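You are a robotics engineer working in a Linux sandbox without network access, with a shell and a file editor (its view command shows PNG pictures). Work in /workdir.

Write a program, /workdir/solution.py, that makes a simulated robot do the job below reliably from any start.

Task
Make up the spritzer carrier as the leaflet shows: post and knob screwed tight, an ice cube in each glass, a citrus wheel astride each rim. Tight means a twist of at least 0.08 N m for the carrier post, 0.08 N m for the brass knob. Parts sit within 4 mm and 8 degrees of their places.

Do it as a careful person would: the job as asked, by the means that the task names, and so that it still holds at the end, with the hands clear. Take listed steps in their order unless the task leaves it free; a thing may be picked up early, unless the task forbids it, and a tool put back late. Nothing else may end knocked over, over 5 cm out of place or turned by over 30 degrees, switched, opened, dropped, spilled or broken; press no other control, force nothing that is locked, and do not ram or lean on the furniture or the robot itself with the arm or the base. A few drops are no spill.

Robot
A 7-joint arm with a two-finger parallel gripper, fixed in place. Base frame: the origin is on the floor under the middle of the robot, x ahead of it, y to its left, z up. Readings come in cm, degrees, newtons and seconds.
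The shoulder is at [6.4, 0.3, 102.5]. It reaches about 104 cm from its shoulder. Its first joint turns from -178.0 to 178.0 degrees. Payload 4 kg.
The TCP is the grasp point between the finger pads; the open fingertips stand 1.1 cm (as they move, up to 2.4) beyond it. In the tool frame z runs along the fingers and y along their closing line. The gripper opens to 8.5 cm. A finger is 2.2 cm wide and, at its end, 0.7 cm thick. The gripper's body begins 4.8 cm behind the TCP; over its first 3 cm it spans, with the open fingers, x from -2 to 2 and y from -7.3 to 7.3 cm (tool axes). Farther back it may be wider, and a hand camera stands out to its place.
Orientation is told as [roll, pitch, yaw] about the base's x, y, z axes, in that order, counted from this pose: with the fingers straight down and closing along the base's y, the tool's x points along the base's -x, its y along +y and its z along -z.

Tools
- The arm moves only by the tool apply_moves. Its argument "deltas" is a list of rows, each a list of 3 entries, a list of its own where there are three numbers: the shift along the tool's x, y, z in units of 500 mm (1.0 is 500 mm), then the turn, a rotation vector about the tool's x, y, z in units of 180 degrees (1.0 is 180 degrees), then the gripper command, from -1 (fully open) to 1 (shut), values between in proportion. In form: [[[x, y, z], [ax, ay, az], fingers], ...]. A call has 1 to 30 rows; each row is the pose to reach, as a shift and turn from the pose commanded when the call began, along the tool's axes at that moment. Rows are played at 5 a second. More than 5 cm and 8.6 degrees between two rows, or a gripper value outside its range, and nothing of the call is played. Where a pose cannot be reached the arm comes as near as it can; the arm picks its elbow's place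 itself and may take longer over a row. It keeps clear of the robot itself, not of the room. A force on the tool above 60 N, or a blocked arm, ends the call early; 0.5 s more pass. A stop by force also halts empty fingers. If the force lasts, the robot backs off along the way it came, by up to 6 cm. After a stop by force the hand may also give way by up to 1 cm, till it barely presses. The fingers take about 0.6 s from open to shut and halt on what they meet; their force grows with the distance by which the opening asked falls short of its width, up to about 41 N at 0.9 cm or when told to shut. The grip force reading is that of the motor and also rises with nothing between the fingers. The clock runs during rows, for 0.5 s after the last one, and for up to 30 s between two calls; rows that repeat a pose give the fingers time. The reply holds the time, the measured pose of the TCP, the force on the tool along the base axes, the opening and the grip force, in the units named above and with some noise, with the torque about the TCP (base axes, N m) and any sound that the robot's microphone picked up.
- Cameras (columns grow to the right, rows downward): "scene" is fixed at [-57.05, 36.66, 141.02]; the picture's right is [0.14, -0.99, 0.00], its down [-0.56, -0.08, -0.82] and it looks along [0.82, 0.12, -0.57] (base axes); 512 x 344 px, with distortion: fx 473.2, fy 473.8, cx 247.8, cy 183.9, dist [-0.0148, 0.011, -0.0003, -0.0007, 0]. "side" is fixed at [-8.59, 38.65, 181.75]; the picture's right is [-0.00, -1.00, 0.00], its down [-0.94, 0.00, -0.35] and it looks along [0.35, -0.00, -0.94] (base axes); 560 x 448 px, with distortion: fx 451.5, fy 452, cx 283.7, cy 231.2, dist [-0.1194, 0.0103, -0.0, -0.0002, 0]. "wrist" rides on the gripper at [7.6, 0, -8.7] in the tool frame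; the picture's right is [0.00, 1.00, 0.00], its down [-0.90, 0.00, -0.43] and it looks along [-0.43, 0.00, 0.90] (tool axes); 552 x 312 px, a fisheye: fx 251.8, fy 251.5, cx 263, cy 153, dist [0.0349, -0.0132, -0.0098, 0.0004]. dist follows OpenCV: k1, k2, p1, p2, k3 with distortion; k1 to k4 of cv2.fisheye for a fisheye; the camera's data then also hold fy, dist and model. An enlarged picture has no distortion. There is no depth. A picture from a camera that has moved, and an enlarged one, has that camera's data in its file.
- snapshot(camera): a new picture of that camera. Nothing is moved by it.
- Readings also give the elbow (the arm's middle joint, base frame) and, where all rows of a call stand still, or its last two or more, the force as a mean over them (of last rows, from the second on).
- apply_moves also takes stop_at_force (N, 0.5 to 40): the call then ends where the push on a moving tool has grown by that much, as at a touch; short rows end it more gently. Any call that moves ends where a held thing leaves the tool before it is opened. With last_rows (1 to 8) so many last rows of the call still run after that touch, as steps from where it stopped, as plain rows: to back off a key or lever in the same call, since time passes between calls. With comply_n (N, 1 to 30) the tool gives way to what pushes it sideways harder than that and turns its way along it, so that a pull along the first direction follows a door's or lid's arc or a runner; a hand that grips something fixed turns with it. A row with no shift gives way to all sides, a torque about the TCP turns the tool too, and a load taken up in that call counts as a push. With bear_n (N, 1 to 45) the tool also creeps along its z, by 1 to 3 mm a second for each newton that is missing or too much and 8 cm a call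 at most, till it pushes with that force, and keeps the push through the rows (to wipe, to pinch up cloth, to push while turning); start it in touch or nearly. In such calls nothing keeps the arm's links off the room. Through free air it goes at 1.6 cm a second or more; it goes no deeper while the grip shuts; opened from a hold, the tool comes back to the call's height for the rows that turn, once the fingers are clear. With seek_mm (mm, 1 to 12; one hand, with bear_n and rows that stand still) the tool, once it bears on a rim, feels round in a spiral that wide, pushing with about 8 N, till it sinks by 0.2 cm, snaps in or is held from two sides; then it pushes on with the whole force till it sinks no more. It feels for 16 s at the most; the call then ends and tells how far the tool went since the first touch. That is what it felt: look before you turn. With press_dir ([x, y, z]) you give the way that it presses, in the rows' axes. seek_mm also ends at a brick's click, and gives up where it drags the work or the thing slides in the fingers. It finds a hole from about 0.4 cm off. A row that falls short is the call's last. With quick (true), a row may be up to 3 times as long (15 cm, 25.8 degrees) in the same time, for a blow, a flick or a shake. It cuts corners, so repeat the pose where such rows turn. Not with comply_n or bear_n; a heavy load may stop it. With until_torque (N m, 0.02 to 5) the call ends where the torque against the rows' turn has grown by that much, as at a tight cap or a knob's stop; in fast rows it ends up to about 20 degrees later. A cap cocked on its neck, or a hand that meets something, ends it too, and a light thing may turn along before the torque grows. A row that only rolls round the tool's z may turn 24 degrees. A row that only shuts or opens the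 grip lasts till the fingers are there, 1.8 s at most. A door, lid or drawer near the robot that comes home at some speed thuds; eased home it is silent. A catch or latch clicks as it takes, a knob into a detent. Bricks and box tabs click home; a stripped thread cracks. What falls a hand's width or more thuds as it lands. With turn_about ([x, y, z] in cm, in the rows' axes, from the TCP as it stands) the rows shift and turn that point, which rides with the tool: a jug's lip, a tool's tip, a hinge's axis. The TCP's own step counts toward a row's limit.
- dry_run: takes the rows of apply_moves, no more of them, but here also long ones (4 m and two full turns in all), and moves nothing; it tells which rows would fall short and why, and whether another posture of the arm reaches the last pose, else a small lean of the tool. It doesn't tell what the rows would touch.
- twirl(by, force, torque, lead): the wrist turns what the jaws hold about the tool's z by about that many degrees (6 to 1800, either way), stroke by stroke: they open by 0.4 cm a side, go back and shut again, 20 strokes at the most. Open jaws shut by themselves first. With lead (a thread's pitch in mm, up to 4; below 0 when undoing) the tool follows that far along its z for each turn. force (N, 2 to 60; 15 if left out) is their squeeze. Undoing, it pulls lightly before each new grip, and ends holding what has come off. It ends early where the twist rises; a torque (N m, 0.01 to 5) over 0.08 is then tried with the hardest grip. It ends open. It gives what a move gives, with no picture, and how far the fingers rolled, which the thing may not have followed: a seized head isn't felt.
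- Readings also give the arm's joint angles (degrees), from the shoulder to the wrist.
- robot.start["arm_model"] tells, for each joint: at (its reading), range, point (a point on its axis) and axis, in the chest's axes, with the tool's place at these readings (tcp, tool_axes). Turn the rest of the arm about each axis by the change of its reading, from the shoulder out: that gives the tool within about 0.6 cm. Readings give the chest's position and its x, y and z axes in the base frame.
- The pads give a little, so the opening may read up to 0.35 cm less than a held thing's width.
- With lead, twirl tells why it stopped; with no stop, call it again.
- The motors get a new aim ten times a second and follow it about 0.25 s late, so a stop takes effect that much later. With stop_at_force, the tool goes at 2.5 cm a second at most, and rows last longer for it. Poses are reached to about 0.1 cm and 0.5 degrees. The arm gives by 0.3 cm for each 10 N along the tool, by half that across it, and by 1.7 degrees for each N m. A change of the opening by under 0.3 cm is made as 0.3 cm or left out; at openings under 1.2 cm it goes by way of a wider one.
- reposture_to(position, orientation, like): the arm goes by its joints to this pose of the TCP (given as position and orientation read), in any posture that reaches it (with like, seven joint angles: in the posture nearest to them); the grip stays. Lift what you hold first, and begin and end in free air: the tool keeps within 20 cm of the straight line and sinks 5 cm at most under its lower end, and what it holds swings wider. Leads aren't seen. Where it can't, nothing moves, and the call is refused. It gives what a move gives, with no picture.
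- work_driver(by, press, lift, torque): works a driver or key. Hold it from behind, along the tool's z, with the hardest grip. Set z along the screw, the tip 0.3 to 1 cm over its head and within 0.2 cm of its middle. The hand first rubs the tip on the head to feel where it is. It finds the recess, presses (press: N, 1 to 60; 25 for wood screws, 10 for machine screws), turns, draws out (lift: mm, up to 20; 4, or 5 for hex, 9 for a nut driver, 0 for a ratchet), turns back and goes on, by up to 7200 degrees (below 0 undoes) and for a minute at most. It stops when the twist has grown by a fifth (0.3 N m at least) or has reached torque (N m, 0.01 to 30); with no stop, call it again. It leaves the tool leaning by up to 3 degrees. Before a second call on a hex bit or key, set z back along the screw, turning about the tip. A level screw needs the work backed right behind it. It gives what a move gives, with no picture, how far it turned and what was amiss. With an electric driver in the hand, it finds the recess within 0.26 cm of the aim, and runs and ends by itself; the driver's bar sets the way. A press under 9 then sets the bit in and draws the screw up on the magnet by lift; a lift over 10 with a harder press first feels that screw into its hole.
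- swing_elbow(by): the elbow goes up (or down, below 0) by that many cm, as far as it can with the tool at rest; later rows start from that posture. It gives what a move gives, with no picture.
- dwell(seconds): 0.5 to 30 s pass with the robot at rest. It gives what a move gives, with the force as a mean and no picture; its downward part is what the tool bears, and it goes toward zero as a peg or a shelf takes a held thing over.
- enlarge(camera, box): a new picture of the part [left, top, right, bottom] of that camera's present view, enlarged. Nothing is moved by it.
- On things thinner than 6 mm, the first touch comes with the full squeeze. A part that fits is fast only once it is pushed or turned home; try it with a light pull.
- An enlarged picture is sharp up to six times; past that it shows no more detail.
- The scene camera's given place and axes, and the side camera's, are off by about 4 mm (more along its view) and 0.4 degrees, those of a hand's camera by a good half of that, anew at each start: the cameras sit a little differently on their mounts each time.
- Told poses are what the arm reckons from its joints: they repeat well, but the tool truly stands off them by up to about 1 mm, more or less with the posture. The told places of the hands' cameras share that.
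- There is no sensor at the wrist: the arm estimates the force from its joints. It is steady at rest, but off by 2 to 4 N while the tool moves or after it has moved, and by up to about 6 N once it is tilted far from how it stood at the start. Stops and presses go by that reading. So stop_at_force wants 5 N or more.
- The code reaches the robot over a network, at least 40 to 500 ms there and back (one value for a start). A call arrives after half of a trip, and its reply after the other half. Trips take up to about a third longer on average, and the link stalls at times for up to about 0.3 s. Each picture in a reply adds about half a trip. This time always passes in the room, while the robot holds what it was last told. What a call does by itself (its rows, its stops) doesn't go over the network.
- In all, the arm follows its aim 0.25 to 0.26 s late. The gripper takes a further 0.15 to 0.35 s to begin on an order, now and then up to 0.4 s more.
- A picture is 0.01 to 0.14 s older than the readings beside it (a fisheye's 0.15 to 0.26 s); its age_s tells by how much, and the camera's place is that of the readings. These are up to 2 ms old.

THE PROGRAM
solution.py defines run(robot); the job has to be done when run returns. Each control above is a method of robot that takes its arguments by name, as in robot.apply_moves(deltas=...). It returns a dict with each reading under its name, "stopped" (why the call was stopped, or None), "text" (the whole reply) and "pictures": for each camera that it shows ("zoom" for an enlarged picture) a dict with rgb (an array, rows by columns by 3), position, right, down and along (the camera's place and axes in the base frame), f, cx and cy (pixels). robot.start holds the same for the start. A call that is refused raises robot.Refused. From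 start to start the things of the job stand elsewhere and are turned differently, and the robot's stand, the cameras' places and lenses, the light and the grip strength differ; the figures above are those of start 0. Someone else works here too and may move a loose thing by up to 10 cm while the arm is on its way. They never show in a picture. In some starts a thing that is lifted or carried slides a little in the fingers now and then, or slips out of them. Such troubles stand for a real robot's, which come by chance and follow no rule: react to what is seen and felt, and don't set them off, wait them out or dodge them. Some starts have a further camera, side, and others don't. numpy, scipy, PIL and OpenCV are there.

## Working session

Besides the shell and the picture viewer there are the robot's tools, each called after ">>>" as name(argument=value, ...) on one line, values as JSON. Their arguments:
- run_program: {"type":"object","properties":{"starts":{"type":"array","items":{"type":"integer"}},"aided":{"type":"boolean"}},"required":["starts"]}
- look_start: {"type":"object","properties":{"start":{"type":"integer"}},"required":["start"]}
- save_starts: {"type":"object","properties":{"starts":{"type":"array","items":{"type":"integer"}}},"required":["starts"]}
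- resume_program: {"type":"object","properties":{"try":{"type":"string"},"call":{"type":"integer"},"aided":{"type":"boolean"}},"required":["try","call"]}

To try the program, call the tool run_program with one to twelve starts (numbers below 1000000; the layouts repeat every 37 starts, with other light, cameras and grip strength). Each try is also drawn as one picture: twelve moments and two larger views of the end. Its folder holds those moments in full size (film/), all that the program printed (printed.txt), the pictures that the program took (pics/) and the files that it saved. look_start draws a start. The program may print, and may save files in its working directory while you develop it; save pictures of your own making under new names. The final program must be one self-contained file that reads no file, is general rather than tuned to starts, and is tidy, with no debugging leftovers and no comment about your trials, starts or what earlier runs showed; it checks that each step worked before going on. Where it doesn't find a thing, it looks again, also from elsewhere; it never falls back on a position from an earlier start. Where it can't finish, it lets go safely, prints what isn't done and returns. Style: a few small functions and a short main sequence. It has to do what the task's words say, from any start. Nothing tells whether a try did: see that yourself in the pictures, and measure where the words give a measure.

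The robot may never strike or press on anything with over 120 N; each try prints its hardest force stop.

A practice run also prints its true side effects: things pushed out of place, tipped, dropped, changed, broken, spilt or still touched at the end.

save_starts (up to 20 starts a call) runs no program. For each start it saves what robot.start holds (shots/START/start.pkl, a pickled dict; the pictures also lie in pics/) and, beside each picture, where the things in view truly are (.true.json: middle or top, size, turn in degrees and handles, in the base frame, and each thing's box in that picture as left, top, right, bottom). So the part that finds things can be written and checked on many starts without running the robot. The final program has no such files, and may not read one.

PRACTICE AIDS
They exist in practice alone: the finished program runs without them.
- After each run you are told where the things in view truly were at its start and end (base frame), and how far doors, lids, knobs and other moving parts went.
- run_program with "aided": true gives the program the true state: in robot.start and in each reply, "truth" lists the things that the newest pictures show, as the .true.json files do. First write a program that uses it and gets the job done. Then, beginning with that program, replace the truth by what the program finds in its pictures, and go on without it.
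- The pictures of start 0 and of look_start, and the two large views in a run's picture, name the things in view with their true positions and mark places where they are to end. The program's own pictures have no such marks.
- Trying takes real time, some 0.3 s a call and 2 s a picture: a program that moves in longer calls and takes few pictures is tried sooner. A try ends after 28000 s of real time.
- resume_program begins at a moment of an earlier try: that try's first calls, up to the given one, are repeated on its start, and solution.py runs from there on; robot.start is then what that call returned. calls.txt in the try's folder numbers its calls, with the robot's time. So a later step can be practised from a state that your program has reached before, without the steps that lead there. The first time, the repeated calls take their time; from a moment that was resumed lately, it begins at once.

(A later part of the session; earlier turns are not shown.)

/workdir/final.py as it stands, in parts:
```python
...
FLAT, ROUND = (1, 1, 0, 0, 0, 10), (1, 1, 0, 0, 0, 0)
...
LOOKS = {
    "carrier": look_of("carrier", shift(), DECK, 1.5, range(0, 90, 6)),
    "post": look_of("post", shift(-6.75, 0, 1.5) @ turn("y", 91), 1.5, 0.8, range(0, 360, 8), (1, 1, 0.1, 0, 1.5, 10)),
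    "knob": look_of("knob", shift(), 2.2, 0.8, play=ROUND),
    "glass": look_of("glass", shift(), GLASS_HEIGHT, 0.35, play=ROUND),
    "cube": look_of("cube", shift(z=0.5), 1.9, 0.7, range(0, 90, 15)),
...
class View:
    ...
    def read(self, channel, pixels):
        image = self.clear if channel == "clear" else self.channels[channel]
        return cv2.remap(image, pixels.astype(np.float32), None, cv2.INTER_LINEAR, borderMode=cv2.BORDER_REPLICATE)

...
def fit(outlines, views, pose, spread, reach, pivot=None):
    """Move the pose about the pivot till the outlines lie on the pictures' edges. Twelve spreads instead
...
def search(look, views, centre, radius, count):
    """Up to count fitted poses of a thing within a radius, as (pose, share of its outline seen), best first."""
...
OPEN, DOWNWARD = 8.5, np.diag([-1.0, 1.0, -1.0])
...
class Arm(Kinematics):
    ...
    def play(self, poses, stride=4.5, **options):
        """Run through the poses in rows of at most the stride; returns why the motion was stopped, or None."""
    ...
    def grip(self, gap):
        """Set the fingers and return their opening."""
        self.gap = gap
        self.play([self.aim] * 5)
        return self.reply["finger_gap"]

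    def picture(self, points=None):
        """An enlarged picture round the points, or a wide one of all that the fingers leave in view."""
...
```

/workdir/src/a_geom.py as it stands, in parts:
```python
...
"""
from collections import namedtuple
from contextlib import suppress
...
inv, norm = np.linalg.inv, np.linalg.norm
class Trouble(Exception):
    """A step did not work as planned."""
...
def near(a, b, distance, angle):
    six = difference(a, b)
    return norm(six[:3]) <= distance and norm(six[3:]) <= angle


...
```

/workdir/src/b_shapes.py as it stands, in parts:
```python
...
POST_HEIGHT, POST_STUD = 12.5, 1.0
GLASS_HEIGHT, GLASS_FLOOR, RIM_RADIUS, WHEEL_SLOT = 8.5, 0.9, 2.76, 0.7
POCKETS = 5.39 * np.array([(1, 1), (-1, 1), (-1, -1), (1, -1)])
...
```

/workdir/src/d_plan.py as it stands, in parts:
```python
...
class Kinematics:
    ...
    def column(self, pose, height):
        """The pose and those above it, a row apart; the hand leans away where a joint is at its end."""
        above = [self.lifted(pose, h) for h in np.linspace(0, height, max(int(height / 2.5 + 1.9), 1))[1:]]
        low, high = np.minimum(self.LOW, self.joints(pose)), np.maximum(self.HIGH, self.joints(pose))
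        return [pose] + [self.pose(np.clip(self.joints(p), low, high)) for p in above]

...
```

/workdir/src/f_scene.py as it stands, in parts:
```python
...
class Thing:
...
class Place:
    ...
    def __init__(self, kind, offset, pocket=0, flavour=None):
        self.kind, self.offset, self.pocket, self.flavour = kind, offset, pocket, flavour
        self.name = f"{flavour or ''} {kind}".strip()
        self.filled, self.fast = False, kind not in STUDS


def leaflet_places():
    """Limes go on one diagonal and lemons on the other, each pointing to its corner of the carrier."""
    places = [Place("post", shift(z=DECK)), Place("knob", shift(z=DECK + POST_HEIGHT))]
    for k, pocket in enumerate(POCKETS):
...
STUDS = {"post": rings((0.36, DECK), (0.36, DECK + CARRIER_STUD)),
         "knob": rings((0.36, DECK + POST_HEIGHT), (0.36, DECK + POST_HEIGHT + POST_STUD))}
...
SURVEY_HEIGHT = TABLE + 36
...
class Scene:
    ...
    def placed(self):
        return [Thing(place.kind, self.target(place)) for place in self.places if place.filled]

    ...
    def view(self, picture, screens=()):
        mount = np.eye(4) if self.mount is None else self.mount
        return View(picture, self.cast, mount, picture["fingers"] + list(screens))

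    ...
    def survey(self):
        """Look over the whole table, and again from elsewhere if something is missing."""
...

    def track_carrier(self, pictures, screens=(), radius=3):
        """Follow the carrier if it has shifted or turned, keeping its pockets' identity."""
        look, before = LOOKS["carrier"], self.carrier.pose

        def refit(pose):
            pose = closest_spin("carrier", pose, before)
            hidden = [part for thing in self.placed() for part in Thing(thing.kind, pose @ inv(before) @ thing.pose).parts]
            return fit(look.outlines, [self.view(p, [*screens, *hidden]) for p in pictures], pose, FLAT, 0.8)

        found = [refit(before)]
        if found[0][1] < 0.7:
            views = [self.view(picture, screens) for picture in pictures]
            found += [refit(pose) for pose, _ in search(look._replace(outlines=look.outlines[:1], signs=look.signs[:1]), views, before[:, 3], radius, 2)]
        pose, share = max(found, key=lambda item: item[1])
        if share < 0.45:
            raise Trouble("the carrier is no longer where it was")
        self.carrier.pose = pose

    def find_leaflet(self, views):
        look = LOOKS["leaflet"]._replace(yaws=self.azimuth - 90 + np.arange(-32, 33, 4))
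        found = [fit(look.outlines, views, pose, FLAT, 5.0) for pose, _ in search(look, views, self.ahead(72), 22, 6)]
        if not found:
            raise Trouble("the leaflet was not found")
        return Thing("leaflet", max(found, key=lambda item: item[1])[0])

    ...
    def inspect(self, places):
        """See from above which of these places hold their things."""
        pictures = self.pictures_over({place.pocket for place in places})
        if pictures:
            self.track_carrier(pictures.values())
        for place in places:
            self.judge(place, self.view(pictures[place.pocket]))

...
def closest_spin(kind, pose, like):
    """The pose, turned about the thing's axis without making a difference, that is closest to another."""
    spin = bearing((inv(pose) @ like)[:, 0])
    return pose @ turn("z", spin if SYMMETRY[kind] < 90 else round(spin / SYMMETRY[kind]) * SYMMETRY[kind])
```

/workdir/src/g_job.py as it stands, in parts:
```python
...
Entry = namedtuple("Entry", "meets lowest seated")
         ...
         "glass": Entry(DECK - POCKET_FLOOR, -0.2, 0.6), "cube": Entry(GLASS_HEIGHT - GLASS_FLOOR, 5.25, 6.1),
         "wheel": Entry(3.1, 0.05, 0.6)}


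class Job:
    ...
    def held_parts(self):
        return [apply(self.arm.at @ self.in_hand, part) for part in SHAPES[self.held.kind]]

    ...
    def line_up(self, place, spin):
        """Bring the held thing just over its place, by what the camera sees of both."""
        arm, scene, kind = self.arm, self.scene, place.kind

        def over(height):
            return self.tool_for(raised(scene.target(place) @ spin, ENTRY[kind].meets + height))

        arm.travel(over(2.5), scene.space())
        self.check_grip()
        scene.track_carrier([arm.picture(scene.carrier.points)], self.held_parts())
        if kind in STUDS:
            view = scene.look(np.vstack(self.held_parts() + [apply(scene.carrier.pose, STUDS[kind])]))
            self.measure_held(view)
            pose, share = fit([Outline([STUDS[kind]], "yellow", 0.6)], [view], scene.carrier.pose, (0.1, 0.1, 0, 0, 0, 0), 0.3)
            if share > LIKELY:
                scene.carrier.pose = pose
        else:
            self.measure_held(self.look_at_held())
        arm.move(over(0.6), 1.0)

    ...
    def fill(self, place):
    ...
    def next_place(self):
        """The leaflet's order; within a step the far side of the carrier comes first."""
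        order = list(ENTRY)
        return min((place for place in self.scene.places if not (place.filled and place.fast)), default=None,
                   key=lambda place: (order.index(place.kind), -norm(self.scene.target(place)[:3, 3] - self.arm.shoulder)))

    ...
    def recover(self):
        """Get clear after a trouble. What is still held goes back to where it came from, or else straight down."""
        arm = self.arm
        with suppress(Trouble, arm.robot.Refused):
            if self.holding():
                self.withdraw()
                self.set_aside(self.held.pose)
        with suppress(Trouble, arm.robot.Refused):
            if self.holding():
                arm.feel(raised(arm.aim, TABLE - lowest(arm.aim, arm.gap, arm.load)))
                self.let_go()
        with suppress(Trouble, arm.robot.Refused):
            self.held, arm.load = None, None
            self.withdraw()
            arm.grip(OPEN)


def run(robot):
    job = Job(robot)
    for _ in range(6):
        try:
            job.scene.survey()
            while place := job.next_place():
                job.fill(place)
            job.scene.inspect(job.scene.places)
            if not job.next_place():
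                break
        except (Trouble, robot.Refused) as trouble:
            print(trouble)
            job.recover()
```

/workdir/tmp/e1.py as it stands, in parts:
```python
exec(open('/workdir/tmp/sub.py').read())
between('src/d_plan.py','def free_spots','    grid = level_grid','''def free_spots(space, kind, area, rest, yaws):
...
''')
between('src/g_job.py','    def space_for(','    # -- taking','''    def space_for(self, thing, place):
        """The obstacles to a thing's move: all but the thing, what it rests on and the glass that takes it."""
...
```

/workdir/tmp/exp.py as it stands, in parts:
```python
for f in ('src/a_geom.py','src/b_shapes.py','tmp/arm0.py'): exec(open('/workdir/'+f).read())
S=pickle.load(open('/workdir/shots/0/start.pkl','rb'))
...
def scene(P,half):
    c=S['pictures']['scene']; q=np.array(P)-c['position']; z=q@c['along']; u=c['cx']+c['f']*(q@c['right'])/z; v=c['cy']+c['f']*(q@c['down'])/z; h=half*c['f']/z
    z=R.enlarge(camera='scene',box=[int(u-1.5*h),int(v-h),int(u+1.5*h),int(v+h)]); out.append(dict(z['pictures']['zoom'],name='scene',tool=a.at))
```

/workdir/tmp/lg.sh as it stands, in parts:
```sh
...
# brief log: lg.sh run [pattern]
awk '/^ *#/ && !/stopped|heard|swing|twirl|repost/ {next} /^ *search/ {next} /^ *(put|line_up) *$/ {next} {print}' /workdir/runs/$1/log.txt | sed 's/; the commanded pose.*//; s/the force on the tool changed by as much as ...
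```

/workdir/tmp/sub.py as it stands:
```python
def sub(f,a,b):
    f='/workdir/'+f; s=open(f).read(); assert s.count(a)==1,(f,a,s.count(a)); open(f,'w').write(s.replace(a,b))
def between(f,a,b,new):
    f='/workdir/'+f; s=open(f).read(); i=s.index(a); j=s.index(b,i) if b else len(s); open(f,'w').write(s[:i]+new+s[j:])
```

View /workdir/tmp/a.png

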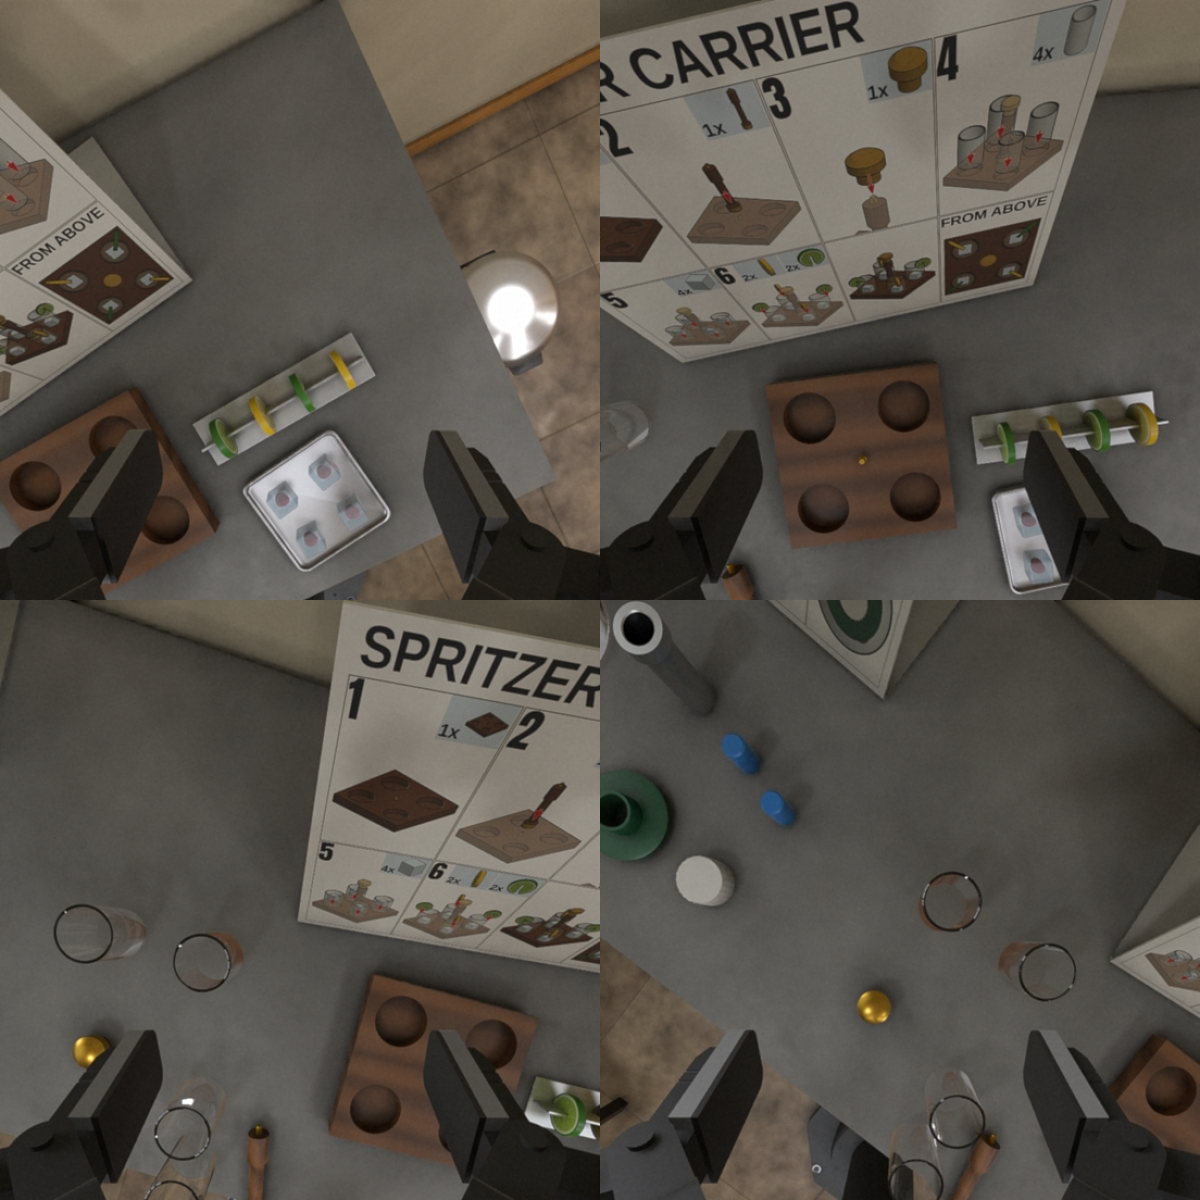

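```bash
cd /workdir && awk '/==== l/{p=1} p' runs/025_start2/log.txt | sed 's/; the commanded pose.*//; s/the force on the tool changed by as much as was asked/touch/; s/{[^}]*}//; s/  */ /g' | cut -c1-200 | tail -75
```

```text
 #300 apply_m 15 t 946.0 r383 [66.39, 14.62, 80.34] F [1.4, 2.1, -1.4] gap 2.64 0.1 q22,55,18,64,-17,62,45 
 #301 apply_m 5 t 948.2 r383 [66.35, 14.58, 80.42] F [1.2, 2.2, -0.7] gap 0.8 25.2 q22,55,18,64,-17,62,45 
 #302 apply_m 7 t 950.4 r385 [66.4, 14.53, 84.64] F [0.9, 1.5, -2.0] gap 0.8 24.6 q22,53,20,61,-17,68,45 
 put 
 line_up 
 #303 apply_m 25 t 956.3 r389 [42.86, 25.8, 92.76] F [-0.9, 0.7, -1.4] gap 0.8 25.1 q72,35,59,97,-32,66,-92 
 #304 swing_e t 958.8 r390 [42.91, 25.79, 92.78] F [-0.2, 0.3, -0.9] gap 0.8 23.9 q46,26,17,96,-9,58,-114 ['out of reach, approached as far as the arm can: row 1']
 #305 apply_m 2 t 960.0 r391 [42.93, 25.84, 91.96] F [0.0, -0.2, -0.8] gap 0.8 24.9 q46,26,17,97,-9,57,-115 
 #306 pic71 [143, 56, 383, 296]
 -> track_carrier q0.88,0.96,0.94 (42.64 36.30 74.00|136.2 t0.0)TRUE [42.6, 36.3, 76.0] y-44.0 t0 z[74.0, 78.0]
 #307 pic72 [210, 130, 315, 234]
 -> measure_held q0.92 [ 42.91 25.84 88.49] vs plan [-0.01 0.01 0.06 -0.02 0.26 -0.11] TRUE [42.9, 25.8, 88.5] y-89.0 t1 z[86.1, 90.8]
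 #308 apply_m 3 t 962.4 r394 [42.85, 25.91, 90.16] F [-0.7, -0.4, -1.2] gap 0.8 25.0 q46,27,16,99,-9,53,-114 
 #309 apply_m 19 t 967.0 r397 [42.91, 25.92, 86.54] F [0.2, 0.4, 0.2] gap 0.8 24.8 q45,31,16,101,-11,48,-113 
 -> lower 0.07
 #310 apply_m 5 t 969.2 r399 [42.9, 25.91, 86.54] F [0.0, 0.1, -1.1] gap 2.64 0.0 q45,31,16,101,-11,48,-113 
 #311 apply_m 7 t 971.4 r399 [42.93, 25.85, 95.51] F [-0.5, 0.1, -1.0] gap 2.64 0.0 q47,24,17,94,-8,62,-116 
 #312 apply_m 5 t 973.2 r400 [42.65, 34.31, 96.92] F [0.3, 0.6, 1.7] gap 8.52 0.1 q58,36,19,71,-2,81,-130 
 #313 pic73 [147, 29, 378, 260]
 -> track_carrier q0.94 (42.69 36.27 74.00|136.2 t0.0)TRUE [42.6, 36.3, 76.0] y-44.0 t0 z[74.0, 78.0]
 -> judge lemon wheel True q0.84 off [-0.04 0.05 0.01 0. 0. -0.37] TRUE [42.9, 26.0, 83.0] y-89.0 t0 z[80.6, 85.4]
fill ==== lime wheel (32.31 36.05 83.00|-178.8 t0.0)
 take wheel (62.42 17.99 76.95|46.1 t0.0) cost 0.0 (1.6, 0.6, 0.8, 2.6, 0, 0.0)
 #314 apply_m 21 t 978.9 r403 [62.4, 17.96, 96.54] F [-1.1, 1.3, -0.1] gap 8.52 0.0 q11,43,-14,58,9,79,22 
 #315 apply_m 4 t 980.5 r403 [62.42, 18.01, 89.32] F [-0.2, 0.4, -0.3] gap 8.52 0.0 q10,46,-15,65,11,69,21 
 #316 pic74 [203, 64, 323, 184]
 search ['wheel'] 62,18:0.96
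 -> sight [ 62.48 18.02 76.95] TRUE [62.4, 18.1, 76.9] y48.0 t0 z[74.5, 79.3]
 #317 apply_m 2 t 982.7 r405 [62.46, 18.01, 87.81] F [-0.5, 1.1, -0.6] gap 2.56 0.1 q10,47,-15,66,12,67,22 
 #318 apply_m 15 t 986.5 r406 [62.48, 18.01, 80.31] F [0.0, 1.3, 2.1] gap 2.56 0.1 q10,53,-14,70,13,58,21 
 #319 apply_m 5 t 988.9 r407 [62.49, 18.01, 80.34] F [0.0, 1.3, 2.1] gap 0.8 24.8 q10,53,-14,70,13,58,21 
 #320 apply_m 7 t 991.1 r408 [62.44, 17.98, 84.61] F [-0.4, 0.1, -0.3] gap 0.8 25.1 q10,49,-15,68,12,63,22 
 put 
 line_up 
 #321 apply_m 28 t 997.8 r413 [32.26, 36.18, 101.17] F [0.1, 0.7, -1.7] gap 0.8 25.0 q21,29,-51,86,23,76,105 
 #322 swing_e t 999.5 r414 [32.29, 36.2, 101.15] F [0.1, 1.6, -1.9] gap 0.8 24.5 q31,24,-34,86,14,73,114 ['out of reach, approached as far as the arm can: row 1']
 #323 apply_m 5 t 1001.3 r415 [32.32, 36.08, 91.91] F [0.2, -0.7, -0.3] gap 0.8 25.1 q32,30,-32,96,19,58,110 
 #324 pic75 [143, 55, 383, 295]
 -> track_carrier q0.84,0.96,0.93 (42.70 36.31 74.00|136.2 t0.0)TRUE [42.6, 36.3, 76.0] y-44.0 t0 z[74.0, 78.0]
 #325 pic76 [210, 129, 315, 233]
 -> measure_held q0.92 [ 32.32 36.08 88.6 ] vs plan [ 0.01 0. -0.1 -0.2 0.21 0.14] TRUE [32.3, 36.1, 88.5] y-179.0 t0 z[86.1, 90.9]
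 #326 apply_m 3 t 1003.7 r419 [32.34, 36.15, 89.97] F [-0.4, -0.5, -0.4] gap 0.8 25.0 q32,31,-31,98,20,55,108 
 #327 apply_m 19 t 1008.3 r422 [32.35, 36.12, 86.44] F [-0.1, -1.2, 1.6] gap 0.8 24.7 q33,34,-30,100,22,50,106 
 -> lower 0.13
 #328 apply_m 5 t 1010.5 r423 [32.38, 36.13, 86.35] F [0.6, -0.4, -0.2] gap 2.64 0.0 q33,34,-30,100,22,50,107 
 #329 apply_m 7 t 1012.7 r424 [32.34, 36.14, 95.37] F [-0.3, 1.1, -0.6] gap 2.64 0.1 q31,27,-33,93,16,64,112 
 #330 apply_m 5 t 1014.5 r425 [40.71, 36.15, 96.88] F [0.4, -2.4, -1.4] gap 8.52 0.1 q23,40,-34,70,12,82,126 
 #331 pic77 [148, 30, 379, 261]
 -> track_carrier q0.94 (42.62 36.26 74.00|136.2 t0.0)TRUE [42.6, 36.3, 76.0] y-44.0 t0 z[74.0, 78.0]
 -> judge lime wheel True q0.84 off [-0.14 -0.03 -0.01 0. 0. 0.05] TRUE [32.4, 36.1, 83.0] y-179.0 t0 z[80.6, 85.4]
#332 apply_m 30 t 1021.9 r427 [42.15, 34.6, 96.73] F [-1.1, 0.0, -0.6] gap 8.52 0.0 q57,36,21,71,-7,82,-64 
#333 apply_m 10 t 1024.7 r428 [42.65, 34.24, 96.93] F [-1.1, 0.2, -0.1] gap 8.52 0.2 q68,39,38,72,-13,82,-121 
#334 pic78 [147, 29, 378, 260]
#335 apply_m 14 t 1028.8 r430 [44.68, 36.29, 96.87] F [0.2, -1.6, -0.3] gap 8.52 0.0 q58,28,16,85,0,58,-43 
#336 pic79 [147, 29, 378, 260]
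#337 apply_m 14 t 1032.9 r432 [42.61, 38.28, 96.92] F [0.0, -0.3, -0.8] gap 8.52 0.0 q32,28,-12,85,-3,58,49 
#338 pic80 [147, 30, 378, 261]
#339 apply_m 14 t 1037.0 r434 [40.57, 36.21, 96.92] F [0.0, 2.3, -1.2] gap 8.52 0.1 q24,40,-32,70,11,82,126 
#340 pic81 [147, 30, 378, 260]
-> track_carrier q0.84,0.98 (42.65 36.29 74.00|136.2 t0.0)TRUE [42.6, 36.3, 76.0] y-44.0 t0 z[74.0, 78.0]
-> judge post True q0.00 off [-0. 0. 0.4 0. 0. 0. ] TRUE [42.6, 36.3, 83.6] y105.0 t0 z[76.8, 90.3]
-> judge knob True q0.88 off [-0.01 0.02 0.04 0. 0. 0. ] TRUE [42.6, 36.3, 91.0] y4.0 t0 z[89.3, 92.6]
-> judge glass True q0.81 off [-0.07 0.01 -0.04 0. 0. 0. ] TRUE [35.0, 36.1, 79.4] y4.0 t0 z[75.2, 83.7]
-> judge cube True q0.80 off [-0.39 -0.07 0. 0. 0. 10.58] TRUE [35.3, 35.9, 77.5] y57.0 t0 z[76.1, 78.9]
-> judge lime wheel True q0.86 off [-0.14 -0.01 -0.01 0. 0. 0.17] TRUE [32.4, 36.1, 83.0] y-179.0 t0 z[80.6, 85.4]
-> judge glass True q0.79 off [ 0.06 0.01 -0.02 0. 0. 0. ] TRUE [42.7, 28.7, 79.4] y-127.0 t0 z[75.2, 83.7]
-> judge cube True q0.75 off [-0.03 0.02 0. 0. 0. -0.35] TRUE [42.8, 28.7, 77.5] y46.0 t0 z[76.1, 78.9]
-> judge lemon wheel True q0.82 off [-0.02 0.08 0.01 0. 0. -0.54] TRUE [42.9, 26.0, 83.0] y-89.0 t0 z[80.6, 85.4]
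-> judge glass True q0.83 off [ 0.01 -0.02 -0.03 0. 0. 0. ] TRUE [50.2, 36.5, 79.4] y105.0 t0 z[75.2, 83.7]
-> judge cube True q0.80 off [ 0.03 0.01 0. 0. 0. -0.1 ] TRUE [50.2, 36.5, 77.5] y-134.0 t0 z[76.1, 78.9]
-> judge lime wheel True q0.91 off [-0.13 -0.13 -0. 0. 0. -0.45] TRUE [52.8, 36.4, 83.0] y1.0 t0 z[80.6, 85.4]
-> judge glass True q0.79 off [-0. 0.14 -0.04 0. 0. 0. ] TRUE [42.4, 43.8, 79.4] y-62.0 t0 z[75.2, 83.7]
-> judge cube True q0.75 off [-0.08 0.15 0. 0. 0. 1.59] TRUE [42.4, 43.8, 77.5] y-132.0 t0 z[76.1, 78.9]
-> judge lemon wheel True q0.91 off [-0.19 0.35 -0. 0. 0. -0.05] TRUE [42.1, 46.5, 83.0] y91.0 t0 z[80.6, 85.4]
real 436.2054717540741
```

```bash
cd /workdir && for r in 024_start5 025_start2 025_start4 025_start6; do echo == $r; awk '/==== l/{p=1} p' runs/$r/log.txt | awk '/measure_held/{q=1} q{print} /lower/{q=0} /judge l.*wheel/ && n++<4{print}' | sed 's/; the commanded pose.*//; s/the force on the tool changed by as much as was asked/touch/; s/{[^}]*}//; s/  */ /g; s/ t [0-9.]* r[0-9]*//; s/gap.*q[-0-9,]*//' | cut -c1-150; done
```

```text
== 024_start5
 -> measure_held q0.92 [ 45.46 40.95 88.55] vs plan [ 0.01 0. 0.06 0.12 0.01 -0.02] TRUE [45.5, 40.9, 88.5] y66.0 t1 z[86.1, 90.9]
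 #253 apply_m 3 [45.3, 40.9, 90.15] F [0.8, 0.1, -0.3]  
 #254 apply_m 19 [45.27, 40.84, 86.51] F [1.2, 0.2, 0.7]  
 -> lower 0.03
 -> judge lime wheel True q0.92 off [-0.18 0.11 -0.01 0. 0. 0.22] TRUE [45.3, 40.8, 83.0] y66.0 t0 z[80.6, 85.4]
 -> measure_held q0.93 [ 50.75 27.28 87.66] vs plan [ 0.01 -0.02 0.93 0.2 0.15 -0.01] TRUE [50.7, 27.3, 87.5] y-24.0 t1 z[85.1, 89.9]
 #270 apply_m 2 [50.44, 27.34, 91.07] F [0.6, 0.9, -0.9]  
 #271 apply_m 19 [50.49, 27.32, 87.5] F [-0.1, -0.8, 2.6]  
 -> lower 0.16
 -> judge lemon wheel True q0.81 off [-0.19 -0.01 0.01 0. 0. -0.95] TRUE [50.6, 27.3, 83.0] y-25.0 t0 z[80.6, 85.4]
 -> measure_held q0.91 [ 31.71 35.64 88.6 ] vs plan [ 0.04 -0.01 -0.02 0.02 0.06 0.01] TRUE [31.9, 35.7, 88.6] y-24.0 t0 z[86.2, 90.9]
 #288 apply_m 3 [31.32, 35.7, 90.01] F [0.5, 0.9, 1.4]  
 #289 apply_m 19 [31.35, 35.77, 86.42] F [0.6, -0.8, 5.0]  
 -> lower 0.08
 -> judge lemon wheel True q0.80 off [-0.15 -0.03 0.01 0. 0. 0.05] TRUE [32.0, 35.6, 83.0] y-24.0 t0 z[80.6, 85.4]
 -> measure_held q0.93 [ 37.09 22.03 88.57] vs plan [ 0.08 -0.03 0.06 0.03 0.21 0.04] TRUE [37.1, 22.1, 88.5] y67.0 t1 z[86.1, 90.9]
 #306 apply_m 3 [36.99, 21.87, 90.16] F [1.8, 0.0, -1.2]  
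 #307 apply_m 19 [36.92, 21.84, 86.58] F [-0.8, 0.4, -0.3]  
 -> lower 0.11
 -> judge lime wheel True q0.92 off [-0.09 -0.08 -0.01 0. 0. 0.47] TRUE [37.1, 22.1, 83.0] y67.0 t0 z[80.6, 85.4]
== 025_start2
 -> measure_held q0.92 [ 53.11 36.45 88.6 ] vs plan [ 0.04 -0. -0.08 -0.1 0.01 0.11] TRUE [53.0, 36.5, 88.6] y1.0 t0 z[86.2, 90.9]
 #272 apply_m 3 [52.82, 36.31, 90.03] F [0.2, 1.1, -0.4]  
 #273 apply_m 19 [52.86, 36.34, 86.43] F [-1.9, -0.1, 0.4]  
 -> lower 0.09
 -> judge lime wheel True q0.89 off [-0.17 -0.16 -0.01 0. 0. -0.43] TRUE [52.8, 36.4, 83.0] y1.0 t0 z[80.6, 85.4]
 -> measure_held q0.92 [ 42.54 46.65 88.66] vs plan [ 0.04 0.06 -0.05 0.16 0.2 -0.19] TRUE [42.5, 46.6, 88.6] y91.0 t1 z[86.2, 91.0]
 #289 apply_m 3 [42.27, 46.38, 90.08] F [-0.4, 1.3, -0.7]  
 #290 apply_m 19 [42.26, 46.47, 89.42] F [0.0, 0.9, -1.4]  ['stopped in row 7: touch
 #291 apply_m 16 [42.14, 46.38, 86.47] F [0.9, 4.0, 1.2]  
 -> lower 0.10
 -> judge lemon wheel True q0.88 off [-0.2 0.29 0.01 0. 0. -0.28] TRUE [42.1, 46.5, 83.0] y91.0 t0 z[80.6, 85.4]
 -> measure_held q0.92 [ 42.91 25.84 88.49] vs plan [-0.01 0.01 0.06 -0.02 0.26 -0.11] TRUE [42.9, 25.8, 88.5] y-89.0 t1 z[86.1, 90.8]
 #308 apply_m 3 [42.85, 25.91, 90.16] F [-0.7, -0.4, -1.2]  
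 #309 apply_m 19 [42.91, 25.92, 86.54] F [0.2, 0.4, 0.2]  
 -> lower 0.07
 -> judge lemon wheel True q0.84 off [-0.04 0.05 0.01 0. 0. -0.37] TRUE [42.9, 26.0, 83.0] y-89.0 t0 z[80.6, 85.4]
 -> measure_held q0.92 [ 32.32 36.08 88.6 ] vs plan [ 0.01 0. -0.1 -0.2 0.21 0.14] TRUE [32.3, 36.1, 88.5] y-179.0 t0 z[86.1, 90.9]
 #326 apply_m 3 [32.34, 36.15, 89.97] F [-0.4, -0.5, -0.4]  
 #327 apply_m 19 [32.35, 36.12, 86.44] F [-0.1, -1.2, 1.6]  
 -> lower 0.13
 -> judge lime wheel True q0.84 off [-0.14 -0.03 -0.01 0. 0. 0.05] TRUE [32.4, 36.1, 83.0] y-179.0 t0 z[80.6, 85.4]
== 025_start4
 -> measure_held q0.92 [ 50.22 45.86 88.73] vs plan [ 0. -0.02 -0.08 0.21 0.09 -0.25] TRUE [50.2, 45.7, 88.6] y57.0 t1 z[86.2, 91.0]
 #343 apply_m 4 [50.18, 45.71, 90.08] F [-0.2, -0.7, -1.2]  
 #344 apply_m 19 [50.21, 45.74, 86.49] F [1.2, 0.7, 0.9]  
 -> lower 0.16
 -> judge lemon wheel True q0.81 off [-0.09 -0. 0. 0. 0. -0.41] TRUE [50.2, 45.7, 83.0] y56.0 t0 z[80.6, 85.4]
 -> measure_held q0.87 [ 53.14 31.42 88.75] vs plan [ 0.07 -0.02 -0.1 0.11 0.17 0.11] TRUE [53.1, 31.4, 88.7] y-33.0 t0 z[86.3, 91.0]
 #360 apply_m 4 [53.02, 31.38, 90.03] F [-0.2, -0.9, -0.3]  
 #361 apply_m 19 [53.08, 31.45, 86.43] F [-0.9, 0.3, 1.7]  
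 -> lower 0.12
 -> judge lime wheel True q0.86 off [-0.07 0.08 -0.01 0. 0. 0.08] TRUE [53.1, 31.4, 83.0] y-34.0 t0 z[80.6, 85.4]
 -> measure_held q0.70,0.72,0.72,0.40 [ 35.76 42.87 88.51] vs plan [ 0.04 -0.02 0.14 0.03 0.21 -0.11] TRUE [35.8, 42.9, 88.5] y-34.0 t1 z[86.2, 90.9]
 #378 apply_m 3 [35.79, 42.79, 90.22] F [-0.3, 0.2, -0.5]  
 #379 apply_m 19 [35.85, 42.83, 86.58] F [-0.1, 0.0, 0.3]  
 -> lower 0.03
 -> judge lime wheel True q0.75 off [-0. -0.04 -0.01 0. 0. -0.13] TRUE [35.9, 42.8, 83.0] y-34.0 t0 z[80.6, 85.4]
 -> measure_held q0.92 [ 38.7 28.41 88.6 ] vs plan [ 0.05 -0.02 -0.07 0.12 0.09 -0.22] TRUE [38.7, 28.3, 88.5] y56.0 t1 z[86.1, 90.9]
 #395 apply_m 3 [38.72, 28.39, 90.03] F [0.9, -0.6, 0.2]  
 #396 apply_m 19 [38.67, 28.43, 86.41] F [0.6, -0.4, 0.1]  
 -> lower 0.06
 -> judge lemon wheel True q0.92 off [-0.13 0.03 0.01 0. 0. -0.32] TRUE [38.8, 28.5, 83.0] y56.0 t0 z[80.6, 85.4]
== 025_start6
 -> measure_held q0.92 [ 38.27 43.77 88.65] vs plan [ 0.02 -0.02 -0.12 -0.08 0.41 0.17] TRUE [38.2, 43.8, 88.6] y20.0 t0 z[86.2, 90.9]
 #275 apply_m 3 [38.08, 43.6, 90.04] F [-0.4, -0.3, -0.2]  
 #276 apply_m 19 [38.12, 43.65, 86.41] F [-0.5, -0.7, 1.8]  
 -> lower 0.11
 -> judge lemon wheel True q0.88 off [-0.09 -0.01 0.02 0. 0. 0.2 ] TRUE [38.1, 43.7, 83.0] y20.0 t0 z[80.6, 85.4]
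 -> measure_held q0.92 [ 24.93 50.08 88.6 ] vs plan [ 0.08 -0.01 -0.06 0.01 0.09 -0.14] TRUE [24.9, 50.0, 88.6] y109.0 t0 z[86.2, 91.0]
 #292 apply_m 3 [24.78, 49.73, 90.07] F [-0.4, 0.3, -0.4]  
 #293 apply_m 19 [24.75, 49.74, 86.47] F [-0.5, 0.2, 0.4]  
 -> lower 0.11
 -> judge lime wheel True q0.92 off [-0.21 0.25 -0. 0. 0. -0.37] TRUE [24.7, 49.8, 83.0] y109.0 t0 z[80.6, 85.4]
 -> measure_held q0.93 [ 31.72 30.38 88.11] vs plan [ 0.01 0.05 0.49 -0.11 0.3 -0.02] TRUE [31.7, 30.4, 88.0] y-71.0 t0 z[85.6, 90.4]
 #310 apply_m 3 [31.89, 30.49, 90.56] F [-0.2, -1.9, 0.4]  
 #311 apply_m 19 [31.84, 30.51, 87.06] F [-1.0, -0.2, 1.3]  
 -> lower 0.15
 -> judge lime wheel True q0.88 off [-0.11 0.01 -0. 0. 0. 0.09] TRUE [31.8, 30.6, 83.0] y-71.0 t0 z[80.6, 85.4]
 -> measure_held q0.92 [ 18.54 36.84 88.49] vs plan [ 0.06 0.01 0.06 -0.1 -0. 0.09] TRUE [18.6, 36.8, 88.4] y-161.0 t0 z[86.0, 90.8]
 #328 apply_m 3 [18.62, 36.95, 90.14] F [0.5, 0.3, 0.6]  
 #329 apply_m 19 [18.7, 36.98, 86.58] F [-0.8, -0.2, 3.6]  
 -> lower 0.10
 -> judge lemon wheel True q0.90 off [-0.12 -0.06 0.02 0. 0. -0.06] TRUE [18.7, 36.9, 83.0] y-161.0 t0 z[80.6, 85.4]
```

```bash
cd /workdir && f(){ sed 's/; the commanded pose.*//; s/the force on the tool changed by as much as was asked/touch/; s/{[^}]*}//; s/  */ /g; s/ t [0-9.]* r[0-9]*//; s/gap [0-9.]* [0-9.]* //' | cut -c1-150; }; awk '/==== l/{p=1} p' runs/025_start2/log.txt | awk '/==== l/{print; n++} /line_up/{q=1} q&&n<3{print} /lower/{q=0}' | f;  awk '/==== l/{p=1} p' runs/025_start6/log.txt | awk '/==== l/{print; n++} /line_up/{q=1} q&&n<3{print} /lower/{q=0}' | f; awk '/==== l/{p=1} p' runs/024_start5/log.txt | awk '/==== l/{print; n++} /line_up/{q=1} q&&n<5{print} /lower/{q=0}' | f
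```

```text
fill ==== lime wheel (53.04 36.48 83.00|1.2 t0.0)
 line_up 
 #268 apply_m 12 [53.02, 36.57, 92.72] F [0.1, -0.8, -2.0] q51,46,30,62,-21,76,-23 
 #269 apply_m 2 [53.06, 36.47, 91.94] F [-0.2, -0.2, -1.9] q52,46,31,63,-22,75,-22 
 #270 pic63 [142, 56, 382, 297]
 -> track_carrier q0.89,0.23,0.95,0.82 (42.47 36.16 74.00|135.9 t0.0)TRUE [42.6, 36.3, 76.0] y-44.0 t0 z[74.0, 78.0]
 #271 pic64 [210, 129, 315, 234]
 -> measure_held q0.92 [ 53.11 36.45 88.6 ] vs plan [ 0.04 -0. -0.08 -0.1 0.01 0.11] TRUE [53.0, 36.5, 88.6] y1.0 t0 z[86.2, 90.9]
 #272 apply_m 3 [52.82, 36.31, 90.03] F [0.2, 1.1, -0.4] q52,47,30,66,-23,71,-21 
 #273 apply_m 19 [52.86, 36.34, 86.43] F [-1.9, -0.1, 0.4] q51,49,29,69,-24,67,-21 
 -> lower 0.09
fill ==== lemon wheel (42.48 46.68 83.00|91.2 t0.0)
 line_up 
 #285 apply_m 14 [42.44, 46.73, 96.32] F [0.1, 0.6, -0.7] q56,42,10,59,-6,78,43 
 #286 apply_m 3 [42.48, 46.61, 92.03] F [0.1, 1.9, -2.1] q56,44,9,64,-6,72,43 
 #287 pic67 [143, 55, 383, 295]
 -> track_carrier q0.89,0.95,0.72 (42.47 36.05 74.00|136.2 t0.0)TRUE [42.6, 36.3, 76.0] y-44.0 t0 z[74.0, 78.0]
 #288 pic68 [210, 129, 315, 233]
 -> measure_held q0.92 [ 42.54 46.65 88.66] vs plan [ 0.04 0.06 -0.05 0.16 0.2 -0.19] TRUE [42.5, 46.6, 88.6] y91.0 t1 z[86.2, 91.0]
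 #289 apply_m 3 [42.27, 46.38, 90.08] F [-0.4, 1.3, -0.7] q57,44,10,66,-7,69,44 
 #290 apply_m 19 [42.26, 46.47, 89.42] F [0.0, 0.9, -1.4] q57,45,10,67,-7,68,43 ['stopped in row 7: touch
 #291 apply_m 16 [42.14, 46.38, 86.47] F [0.9, 4.0, 1.2] q57,46,9,70,-7,63,44 
 -> lower 0.10
fill ==== lemon wheel (42.94 25.92 83.00|-88.8 t0.0)
fill ==== lime wheel (32.31 36.05 83.00|-178.8 t0.0)
fill ==== lemon wheel (38.15 43.78 83.00|19.4 t0.0)
 line_up 
 #271 apply_m 13 [38.16, 43.8, 92.8] F [0.6, -1.4, -1.6] q69,38,28,76,-19,69,-19 
 #272 apply_m 2 [38.24, 43.73, 91.95] F [-0.2, -0.9, -1.0] q70,39,30,77,-20,68,-18 
 #273 pic63 [142, 57, 382, 297]
 -> track_carrier q0.89,0.89,0.95,0.93 (28.32 40.23 74.00|64.4 t0.0)TRUE [28.3, 40.3, 76.0] y-116.0 t0 z[74.0, 78.0]
 #274 pic64 [211, 131, 315, 235]
 -> measure_held q0.92 [ 38.27 43.77 88.65] vs plan [ 0.02 -0.02 -0.12 -0.08 0.41 0.17] TRUE [38.2, 43.8, 88.6] y20.0 t0 z[86.2, 90.9]
 #275 apply_m 3 [38.08, 43.6, 90.04] F [-0.4, -0.3, -0.2] q69,40,29,79,-20,65,-18 
 #276 apply_m 19 [38.12, 43.65, 86.41] F [-0.5, -0.7, 1.8] q68,43,27,81,-22,60,-16 
 -> lower 0.11
fill ==== lime wheel (24.90 50.05 83.00|109.4 t0.0)
 line_up 
 #288 apply_m 14 [24.86, 50.03, 96.25] F [-1.4, -1.0, -0.3] q74,34,9,74,-5,72,44 
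 #289 apply_m 3 [24.95, 50.0, 91.96] F [-0.8, -0.4, 0.0] q74,36,8,79,-5,64,44 
 #290 pic67 [141, 56, 382, 297]
 -> track_carrier q0.88,0.95,0.87 (28.21 40.04 74.00|64.4 t0.0)TRUE [28.3, 40.3, 76.0] y-116.0 t0 z[74.0, 78.0]
 #291 pic68 [211, 130, 315, 234]
 -> measure_held q0.92 [ 24.93 50.08 88.6 ] vs plan [ 0.08 -0.01 -0.06 0.01 0.09 -0.14] TRUE [24.9, 50.0, 88.6] y109.0 t0 z[86.2, 91.0]
 #292 apply_m 3 [24.78, 49.73, 90.07] F [-0.4, 0.3, -0.4] q74,37,8,81,-5,61,44 
 #293 apply_m 19 [24.75, 49.74, 86.47] F [-0.5, 0.2, 0.4] q73,39,7,84,-5,56,44 
 -> lower 0.11
fill ==== lime wheel (31.77 30.48 83.00|-70.6 t0.0)
fill ==== lemon wheel (18.60 36.83 83.00|-160.6 t0.0)
fill ==== lime wheel (45.41 40.97 83.00|66.3 t0.0)
 line_up 
 #249 apply_m 12 [45.33, 40.93, 92.78] F [-0.8, 0.5, -0.8] q39,41,-12,69,8,70,14 
 #250 apply_m 2 [45.46, 40.93, 92.03] F [0.5, 0.4, -0.2] q39,41,-12,70,8,69,14 
 #251 pic61 [142, 56, 382, 296]
 -> track_carrier q0.89,0.89,0.94,0.86 (41.12 31.36 74.00|21.4 t0.0)TRUE [41.3, 31.4, 76.0] y-159.0 t0 z[74.0, 78.0]
 #252 pic62 [210, 129, 314, 234]
 -> measure_held q0.92 [ 45.46 40.95 88.55] vs plan [ 0.01 0. 0.06 0.12 0.01 -0.02] TRUE [45.5, 40.9, 88.5] y66.0 t1 z[86.1, 90.9]
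 #253 apply_m 3 [45.3, 40.9, 90.15] F [0.8, 0.1, -0.3] q39,42,-12,72,8,66,14 
 #254 apply_m 19 [45.27, 40.84, 86.51] F [1.2, 0.2, 0.7] q39,44,-11,74,9,61,13 
 -> lower 0.03
fill ==== lemon wheel (50.73 27.24 83.00|-23.8 t0.0)
 line_up 
 #266 apply_m 18 [50.54, 27.3, 92.74] F [0.4, 1.2, -0.3] q39,33,8,84,0,60,-55 
 #267 apply_m 2 [50.53, 27.37, 92.0] F [-1.1, -0.2, 0.1] q39,33,8,84,0,59,-55 
 #268 pic65 [141, 68, 383, 309]
 -> track_carrier q0.92,0.95,0.85 (41.16 31.41 74.00|21.2 t0.0)TRUE [41.3, 31.4, 76.0] y-159.0 t0 z[74.0, 78.0]
 #269 pic66 [210, 131, 314, 235]
 -> measure_held q0.93 [ 50.75 27.28 87.66] vs plan [ 0.01 -0.02 0.93 0.2 0.15 -0.01] TRUE [50.7, 27.3, 87.5] y-24.0 t1 z[85.1, 89.9]
 #270 apply_m 2 [50.44, 27.34, 91.07] F [0.6, 0.9, -0.9] q39,34,8,85,-1,58,-55 
 #271 apply_m 19 [50.49, 27.32, 87.5] F [-0.1, -0.8, 2.6] q39,36,8,88,-1,53,-55 
 -> lower 0.16
fill ==== lemon wheel (31.74 35.64 83.00|156.2 t0.0)
 line_up 
 #283 apply_m 30 [49.99, 38.85, 96.89] F [1.3, 1.5, -0.5] q43,38,0,66,6,71,-5 
 #284 apply_m 18 [31.31, 35.89, 96.15] F [0.9, 0.3, -2.2] q47,24,-26,96,29,65,70 
 #285 apply_m 3 [31.29, 35.83, 91.94] F [0.4, -0.2, -0.1] q48,27,-25,101,32,59,66 
 #286 pic69 [142, 11, 382, 252]
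 -> track_carrier q0.81,0.95,0.94 (41.25 31.35 74.00|21.3 t0.0)TRUE [41.3, 31.4, 76.0] y-159.0 t0 z[74.0, 78.0]
 #287 pic70 [209, 122, 315, 228]
 -> measure_held q0.91 [ 31.71 35.64 88.6 ] vs plan [ 0.04 -0.01 -0.02 0.02 0.06 0.01] TRUE [31.9, 35.7, 88.6] y-24.0 t0 z[86.2, 90.9]
 #288 apply_m 3 [31.32, 35.7, 90.01] F [0.5, 0.9, 1.4] q48,29,-24,103,34,56,65 
 #289 apply_m 19 [31.35, 35.77, 86.42] F [0.6, -0.8, 5.0] q49,32,-23,105,37,51,61 
 -> lower 0.08
fill ==== lime wheel (37.05 21.98 83.00|-113.7 t0.0)
 line_up 
 #302 apply_m 19 [36.95, 21.87, 92.83] F [2.3, -0.1, -0.3] q54,14,27,116,-16,45,-130 
 #303 apply_m 2 [36.99, 21.89, 92.04] F [1.2, 1.8, -0.8] q53,15,27,117,-17,44,-129 
 #304 pic73 [142, 33, 382, 273]
 -> track_carrier q0.80,0.95,0.94 (41.25 31.50 74.00|21.2 t0.0)TRUE [41.3, 31.4, 76.0] y-159.0 t0 z[74.0, 78.0]
 #305 pic74 [210, 125, 315, 230]
 -> measure_held q0.93 [ 37.09 22.03 88.57] vs plan [ 0.08 -0.03 0.06 0.03 0.21 0.04] TRUE [37.1, 22.1, 88.5] y67.0 t1 z[86.1, 90.9]
 #306 apply_m 3 [36.99, 21.87, 90.16] F [1.8, 0.0, -1.2] q52,17,26,118,-19,41,-127 
 #307 apply_m 19 [36.92, 21.84, 86.58] F [-0.8, 0.4, -0.3] q49,21,23,121,-23,34,-122 
 -> lower 0.11
```

```bash
cd /workdir && pkill -f tmp/mc.py; cat tmp/mc.py; cat tmp/w.py; cat > /tmp/ed.py <<'EOF'
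exec(open('/workdir/tmp/sub.py').read())
between('src/f_scene.py','    def track_carrier','    def find_leaflet','''    def track_carrier(self, pictures, screens=(), radius=3, slack=0.0):
        """Follow the carrier if it has shifted or turned by more than the slack, keeping its pockets' identity."""
        look, before = LOOKS["carrier"], self.carrier.pose

        def refit(pose):
            pose = closest_spin("carrier", pose, before)
            hidden = [part for thing in self.placed() for part in Thing(thing.kind, pose @ inv(before) @ thing.pose).parts]
            return fit(look.outlines, [self.view(p, [*screens, *hidden]) for p in pictures], pose, FLAT, 0.8)

        found = [refit(before)]
        if found[0][1] < 0.7:
            rough = look._replace(outlines=look.outlines[:1], signs=look.signs[:1])
            views = [self.view(picture, screens) for picture in pictures]
            found += [refit(pose) for pose, _ in search(rough, views, before[:, 3], radius, 2)]
        pose, share = max(found, key=lambda item: item[1])
        if share < 0.45:
            raise Trouble("the carrier is no longer where it was")
        if not near(before, pose, slack, 4 * slack):
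            self.carrier.pose = pose

''')
sub('src/g_job.py','scene.track_carrier([arm.picture(scene.carrier.points)], self.held_parts())','scene.track_carrier([arm.picture(scene.carrier.points)], self.held_parts(), slack=0.5)')
sub('src/b_shapes.py','8.5, 0.9, 2.76, 0.7','8.5, 0.9, 2.73, 0.7')
between('src/g_job.py','def run(robot):',None,'''def run(robot):
    job, failures = Job(robot), Counter()
    while job.next_place() and failures[job.next_place()] < PATIENCE:
        try:
            job.scene.survey()
            while place := job.next_place():
                job.fill(place)
            job.scene.inspect(job.scene.places)
        except (Trouble, robot.Refused) as trouble:
            print(f"Looking again, as {trouble}.")
            job.recover()
        failures[job.next_place()] += 1
    job.stand_clear()
    undone = [place.name for place in job.scene.places if not place.done]
    print(f"Not done: {', '.join(undone)}." if undone else "The carrier is made up.")
''')
sub('src/a_geom.py','from collections import namedtuple','from collections import Counter, namedtuple')
sub('src/g_job.py','''         "wheel": Entry(3.1, 0.05, 0.6)}
''','''         "wheel": Entry(3.1, 0.05, 0.6)}
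PATIENCE = 6
''')
sub('src/g_job.py','if not (place.filled and place.fast)), default=None','if not place.done), default=None')
sub('src/f_scene.py','''        self.filled, self.fast = False, kind not in STUDS
''','''        self.filled, self.fast = False, kind not in STUDS

    @property
    def done(self):
        return self.filled and self.fast
''')
sub('src/g_job.py','''            arm.grip(OPEN)

''','''            arm.grip(OPEN)

    def stand_clear(self):
        with suppress(Trouble, self.arm.robot.Refused):
            self.arm.play(self.arm.column(self.arm.aim, max(SURVEY_HEIGHT - self.arm.aim[2, 3], 0)))

''')
EOF
python3 /tmp/ed.py && ./build.sh
```

```text
exec(open('/workdir/tmp/w.py').read())
def trial(s,kind,j,rng):
    job=world(s); sc=job.scene; order=list(ENTRY); n=rng.integers(4) if kind in('glass','cube','wheel') else 0
    while True:
        p=job.next_place(); th=[t for t in sc.loose if (t.kind,t.flavour)==(p.kind,p.flavour)]
        if not th: return None
        th=th[0]; sc.loose.remove(th)
        if p.kind==kind:
            if n==0: break
            n-=1
        p.filled=p.fast=True
    sp=sc.space(); look=ON_TABLE[kind][j]
    for _ in range(100):
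        u=rng.uniform(0,1); xy=th.middle*(1-u)+sc.target(p)[:3,3]*u+rng.normal(0,3,3)
        pose=shift(*xy[:2],TABLE)@turn('z',rng.uniform(0,360))@look.rest
        if kind=='wheel' and j==0: pose=pose@turn('y',rng.normal(0,18))
        if KDTree(sp.points[:,:2]).query(apply(pose,SKINS[kind])[:,:2])[0].min()>0.5: break
    else: return None
    th.pose=pose; th.look=look; sc.loose.append(th); t=time.time()
    out=''
    for _ in range(5):
        try: plan,t2=job.choose(p) if 0 else (lambda pl:(pl,th) if pl.grasp else job.make_room(th,p))(job.plan(th,th.pose,p))
        except Trouble: return 'X'+out,time.time()-t
        out+=t2.kind[0]+'%d'%plan.grasp.lean
        if norm((inv(job.goal(p))@plan.target)[:3,3])<0.01: return out,time.time()-t
        t2.pose=plan.target; t2.look=min(ON_TABLE[t2.kind], key=lambda look: abs(look.rest[2, 2] - t2.pose[2, 2]))
    return 'Y'+out,time.time()-t
for kind,j in eval(sys.argv[1]):
    rng=np.random.default_rng(0); r=[x for s in range(37) if (x:=trial(s,kind,j,rng))]
    print(kind,j,'fail %d/%d'%(sum(x[0][0] in 'XY' for x in r),len(r)),' '.join(x[0] for x in r),'tmax %.1f'%max(x[1] for x in r),flush=True)
exec(open('/workdir/tmp/off.py').read())
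import pickle,json,glob,time
L=pickle.load(open('/workdir/tmp/leaflets.pkl','rb'))
def truth(s):
    T={}
    for f in glob.glob('/workdir/shots/%d/**/*.true.json'%s,recursive=True):
        d=json.load(open(f))
        for t in (d if isinstance(d,list) else d['things']): T[(t['name'],tuple(t['centre']))]=t
    return list(T.values())
class FakeArm(Kinematics): pass
def world(s):
    """a Job with the true layout"""
    st=pickle.load(open(f'/workdir/shots/{s}/start.pkl','rb'))
    class R: start=st
    job=Job(R); sc=job.scene
    for t in truth(s):
        k=[k for k in ('post','knob','glass','cube','wheel','carrier') if t['name'].endswith(k) and t['name'].split()[0] in('spritzer','berry','lime','lemon','carrier','brass')]
        if not k: continue
        k=k[0]; th=Thing(k,shift(*t['centre'][:2],74)@turn('z',t['yaw'])@LOOKS[k].rest,LOOKS[k])
        if k=='carrier': sc.carrier=th; continue
        if k=='wheel': th.flavour=t['name'].split()[0]
        sc.loose.append(th)
        if k in SUPPORTS: sc.standing.append(Thing(SUPPORTS[k],th.pose))
    ok=min(apply(inv(L[s]),[t.pose[:3,3] for t in sc.loose if t.kind!='glass'])[:,1]*-1)>-8 and s not in (0,4,8,9,18,28)
    lf=Thing('leaflet',L[s] if ok else shift(200,200,74)); sc.standing.insert(0,lf)
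    sc.area=np.vstack([t.middle for t in sc.loose]+[sc.carrier.points]+[lf.points[:4]]*int(ok))
    return job
1346 final.py
```

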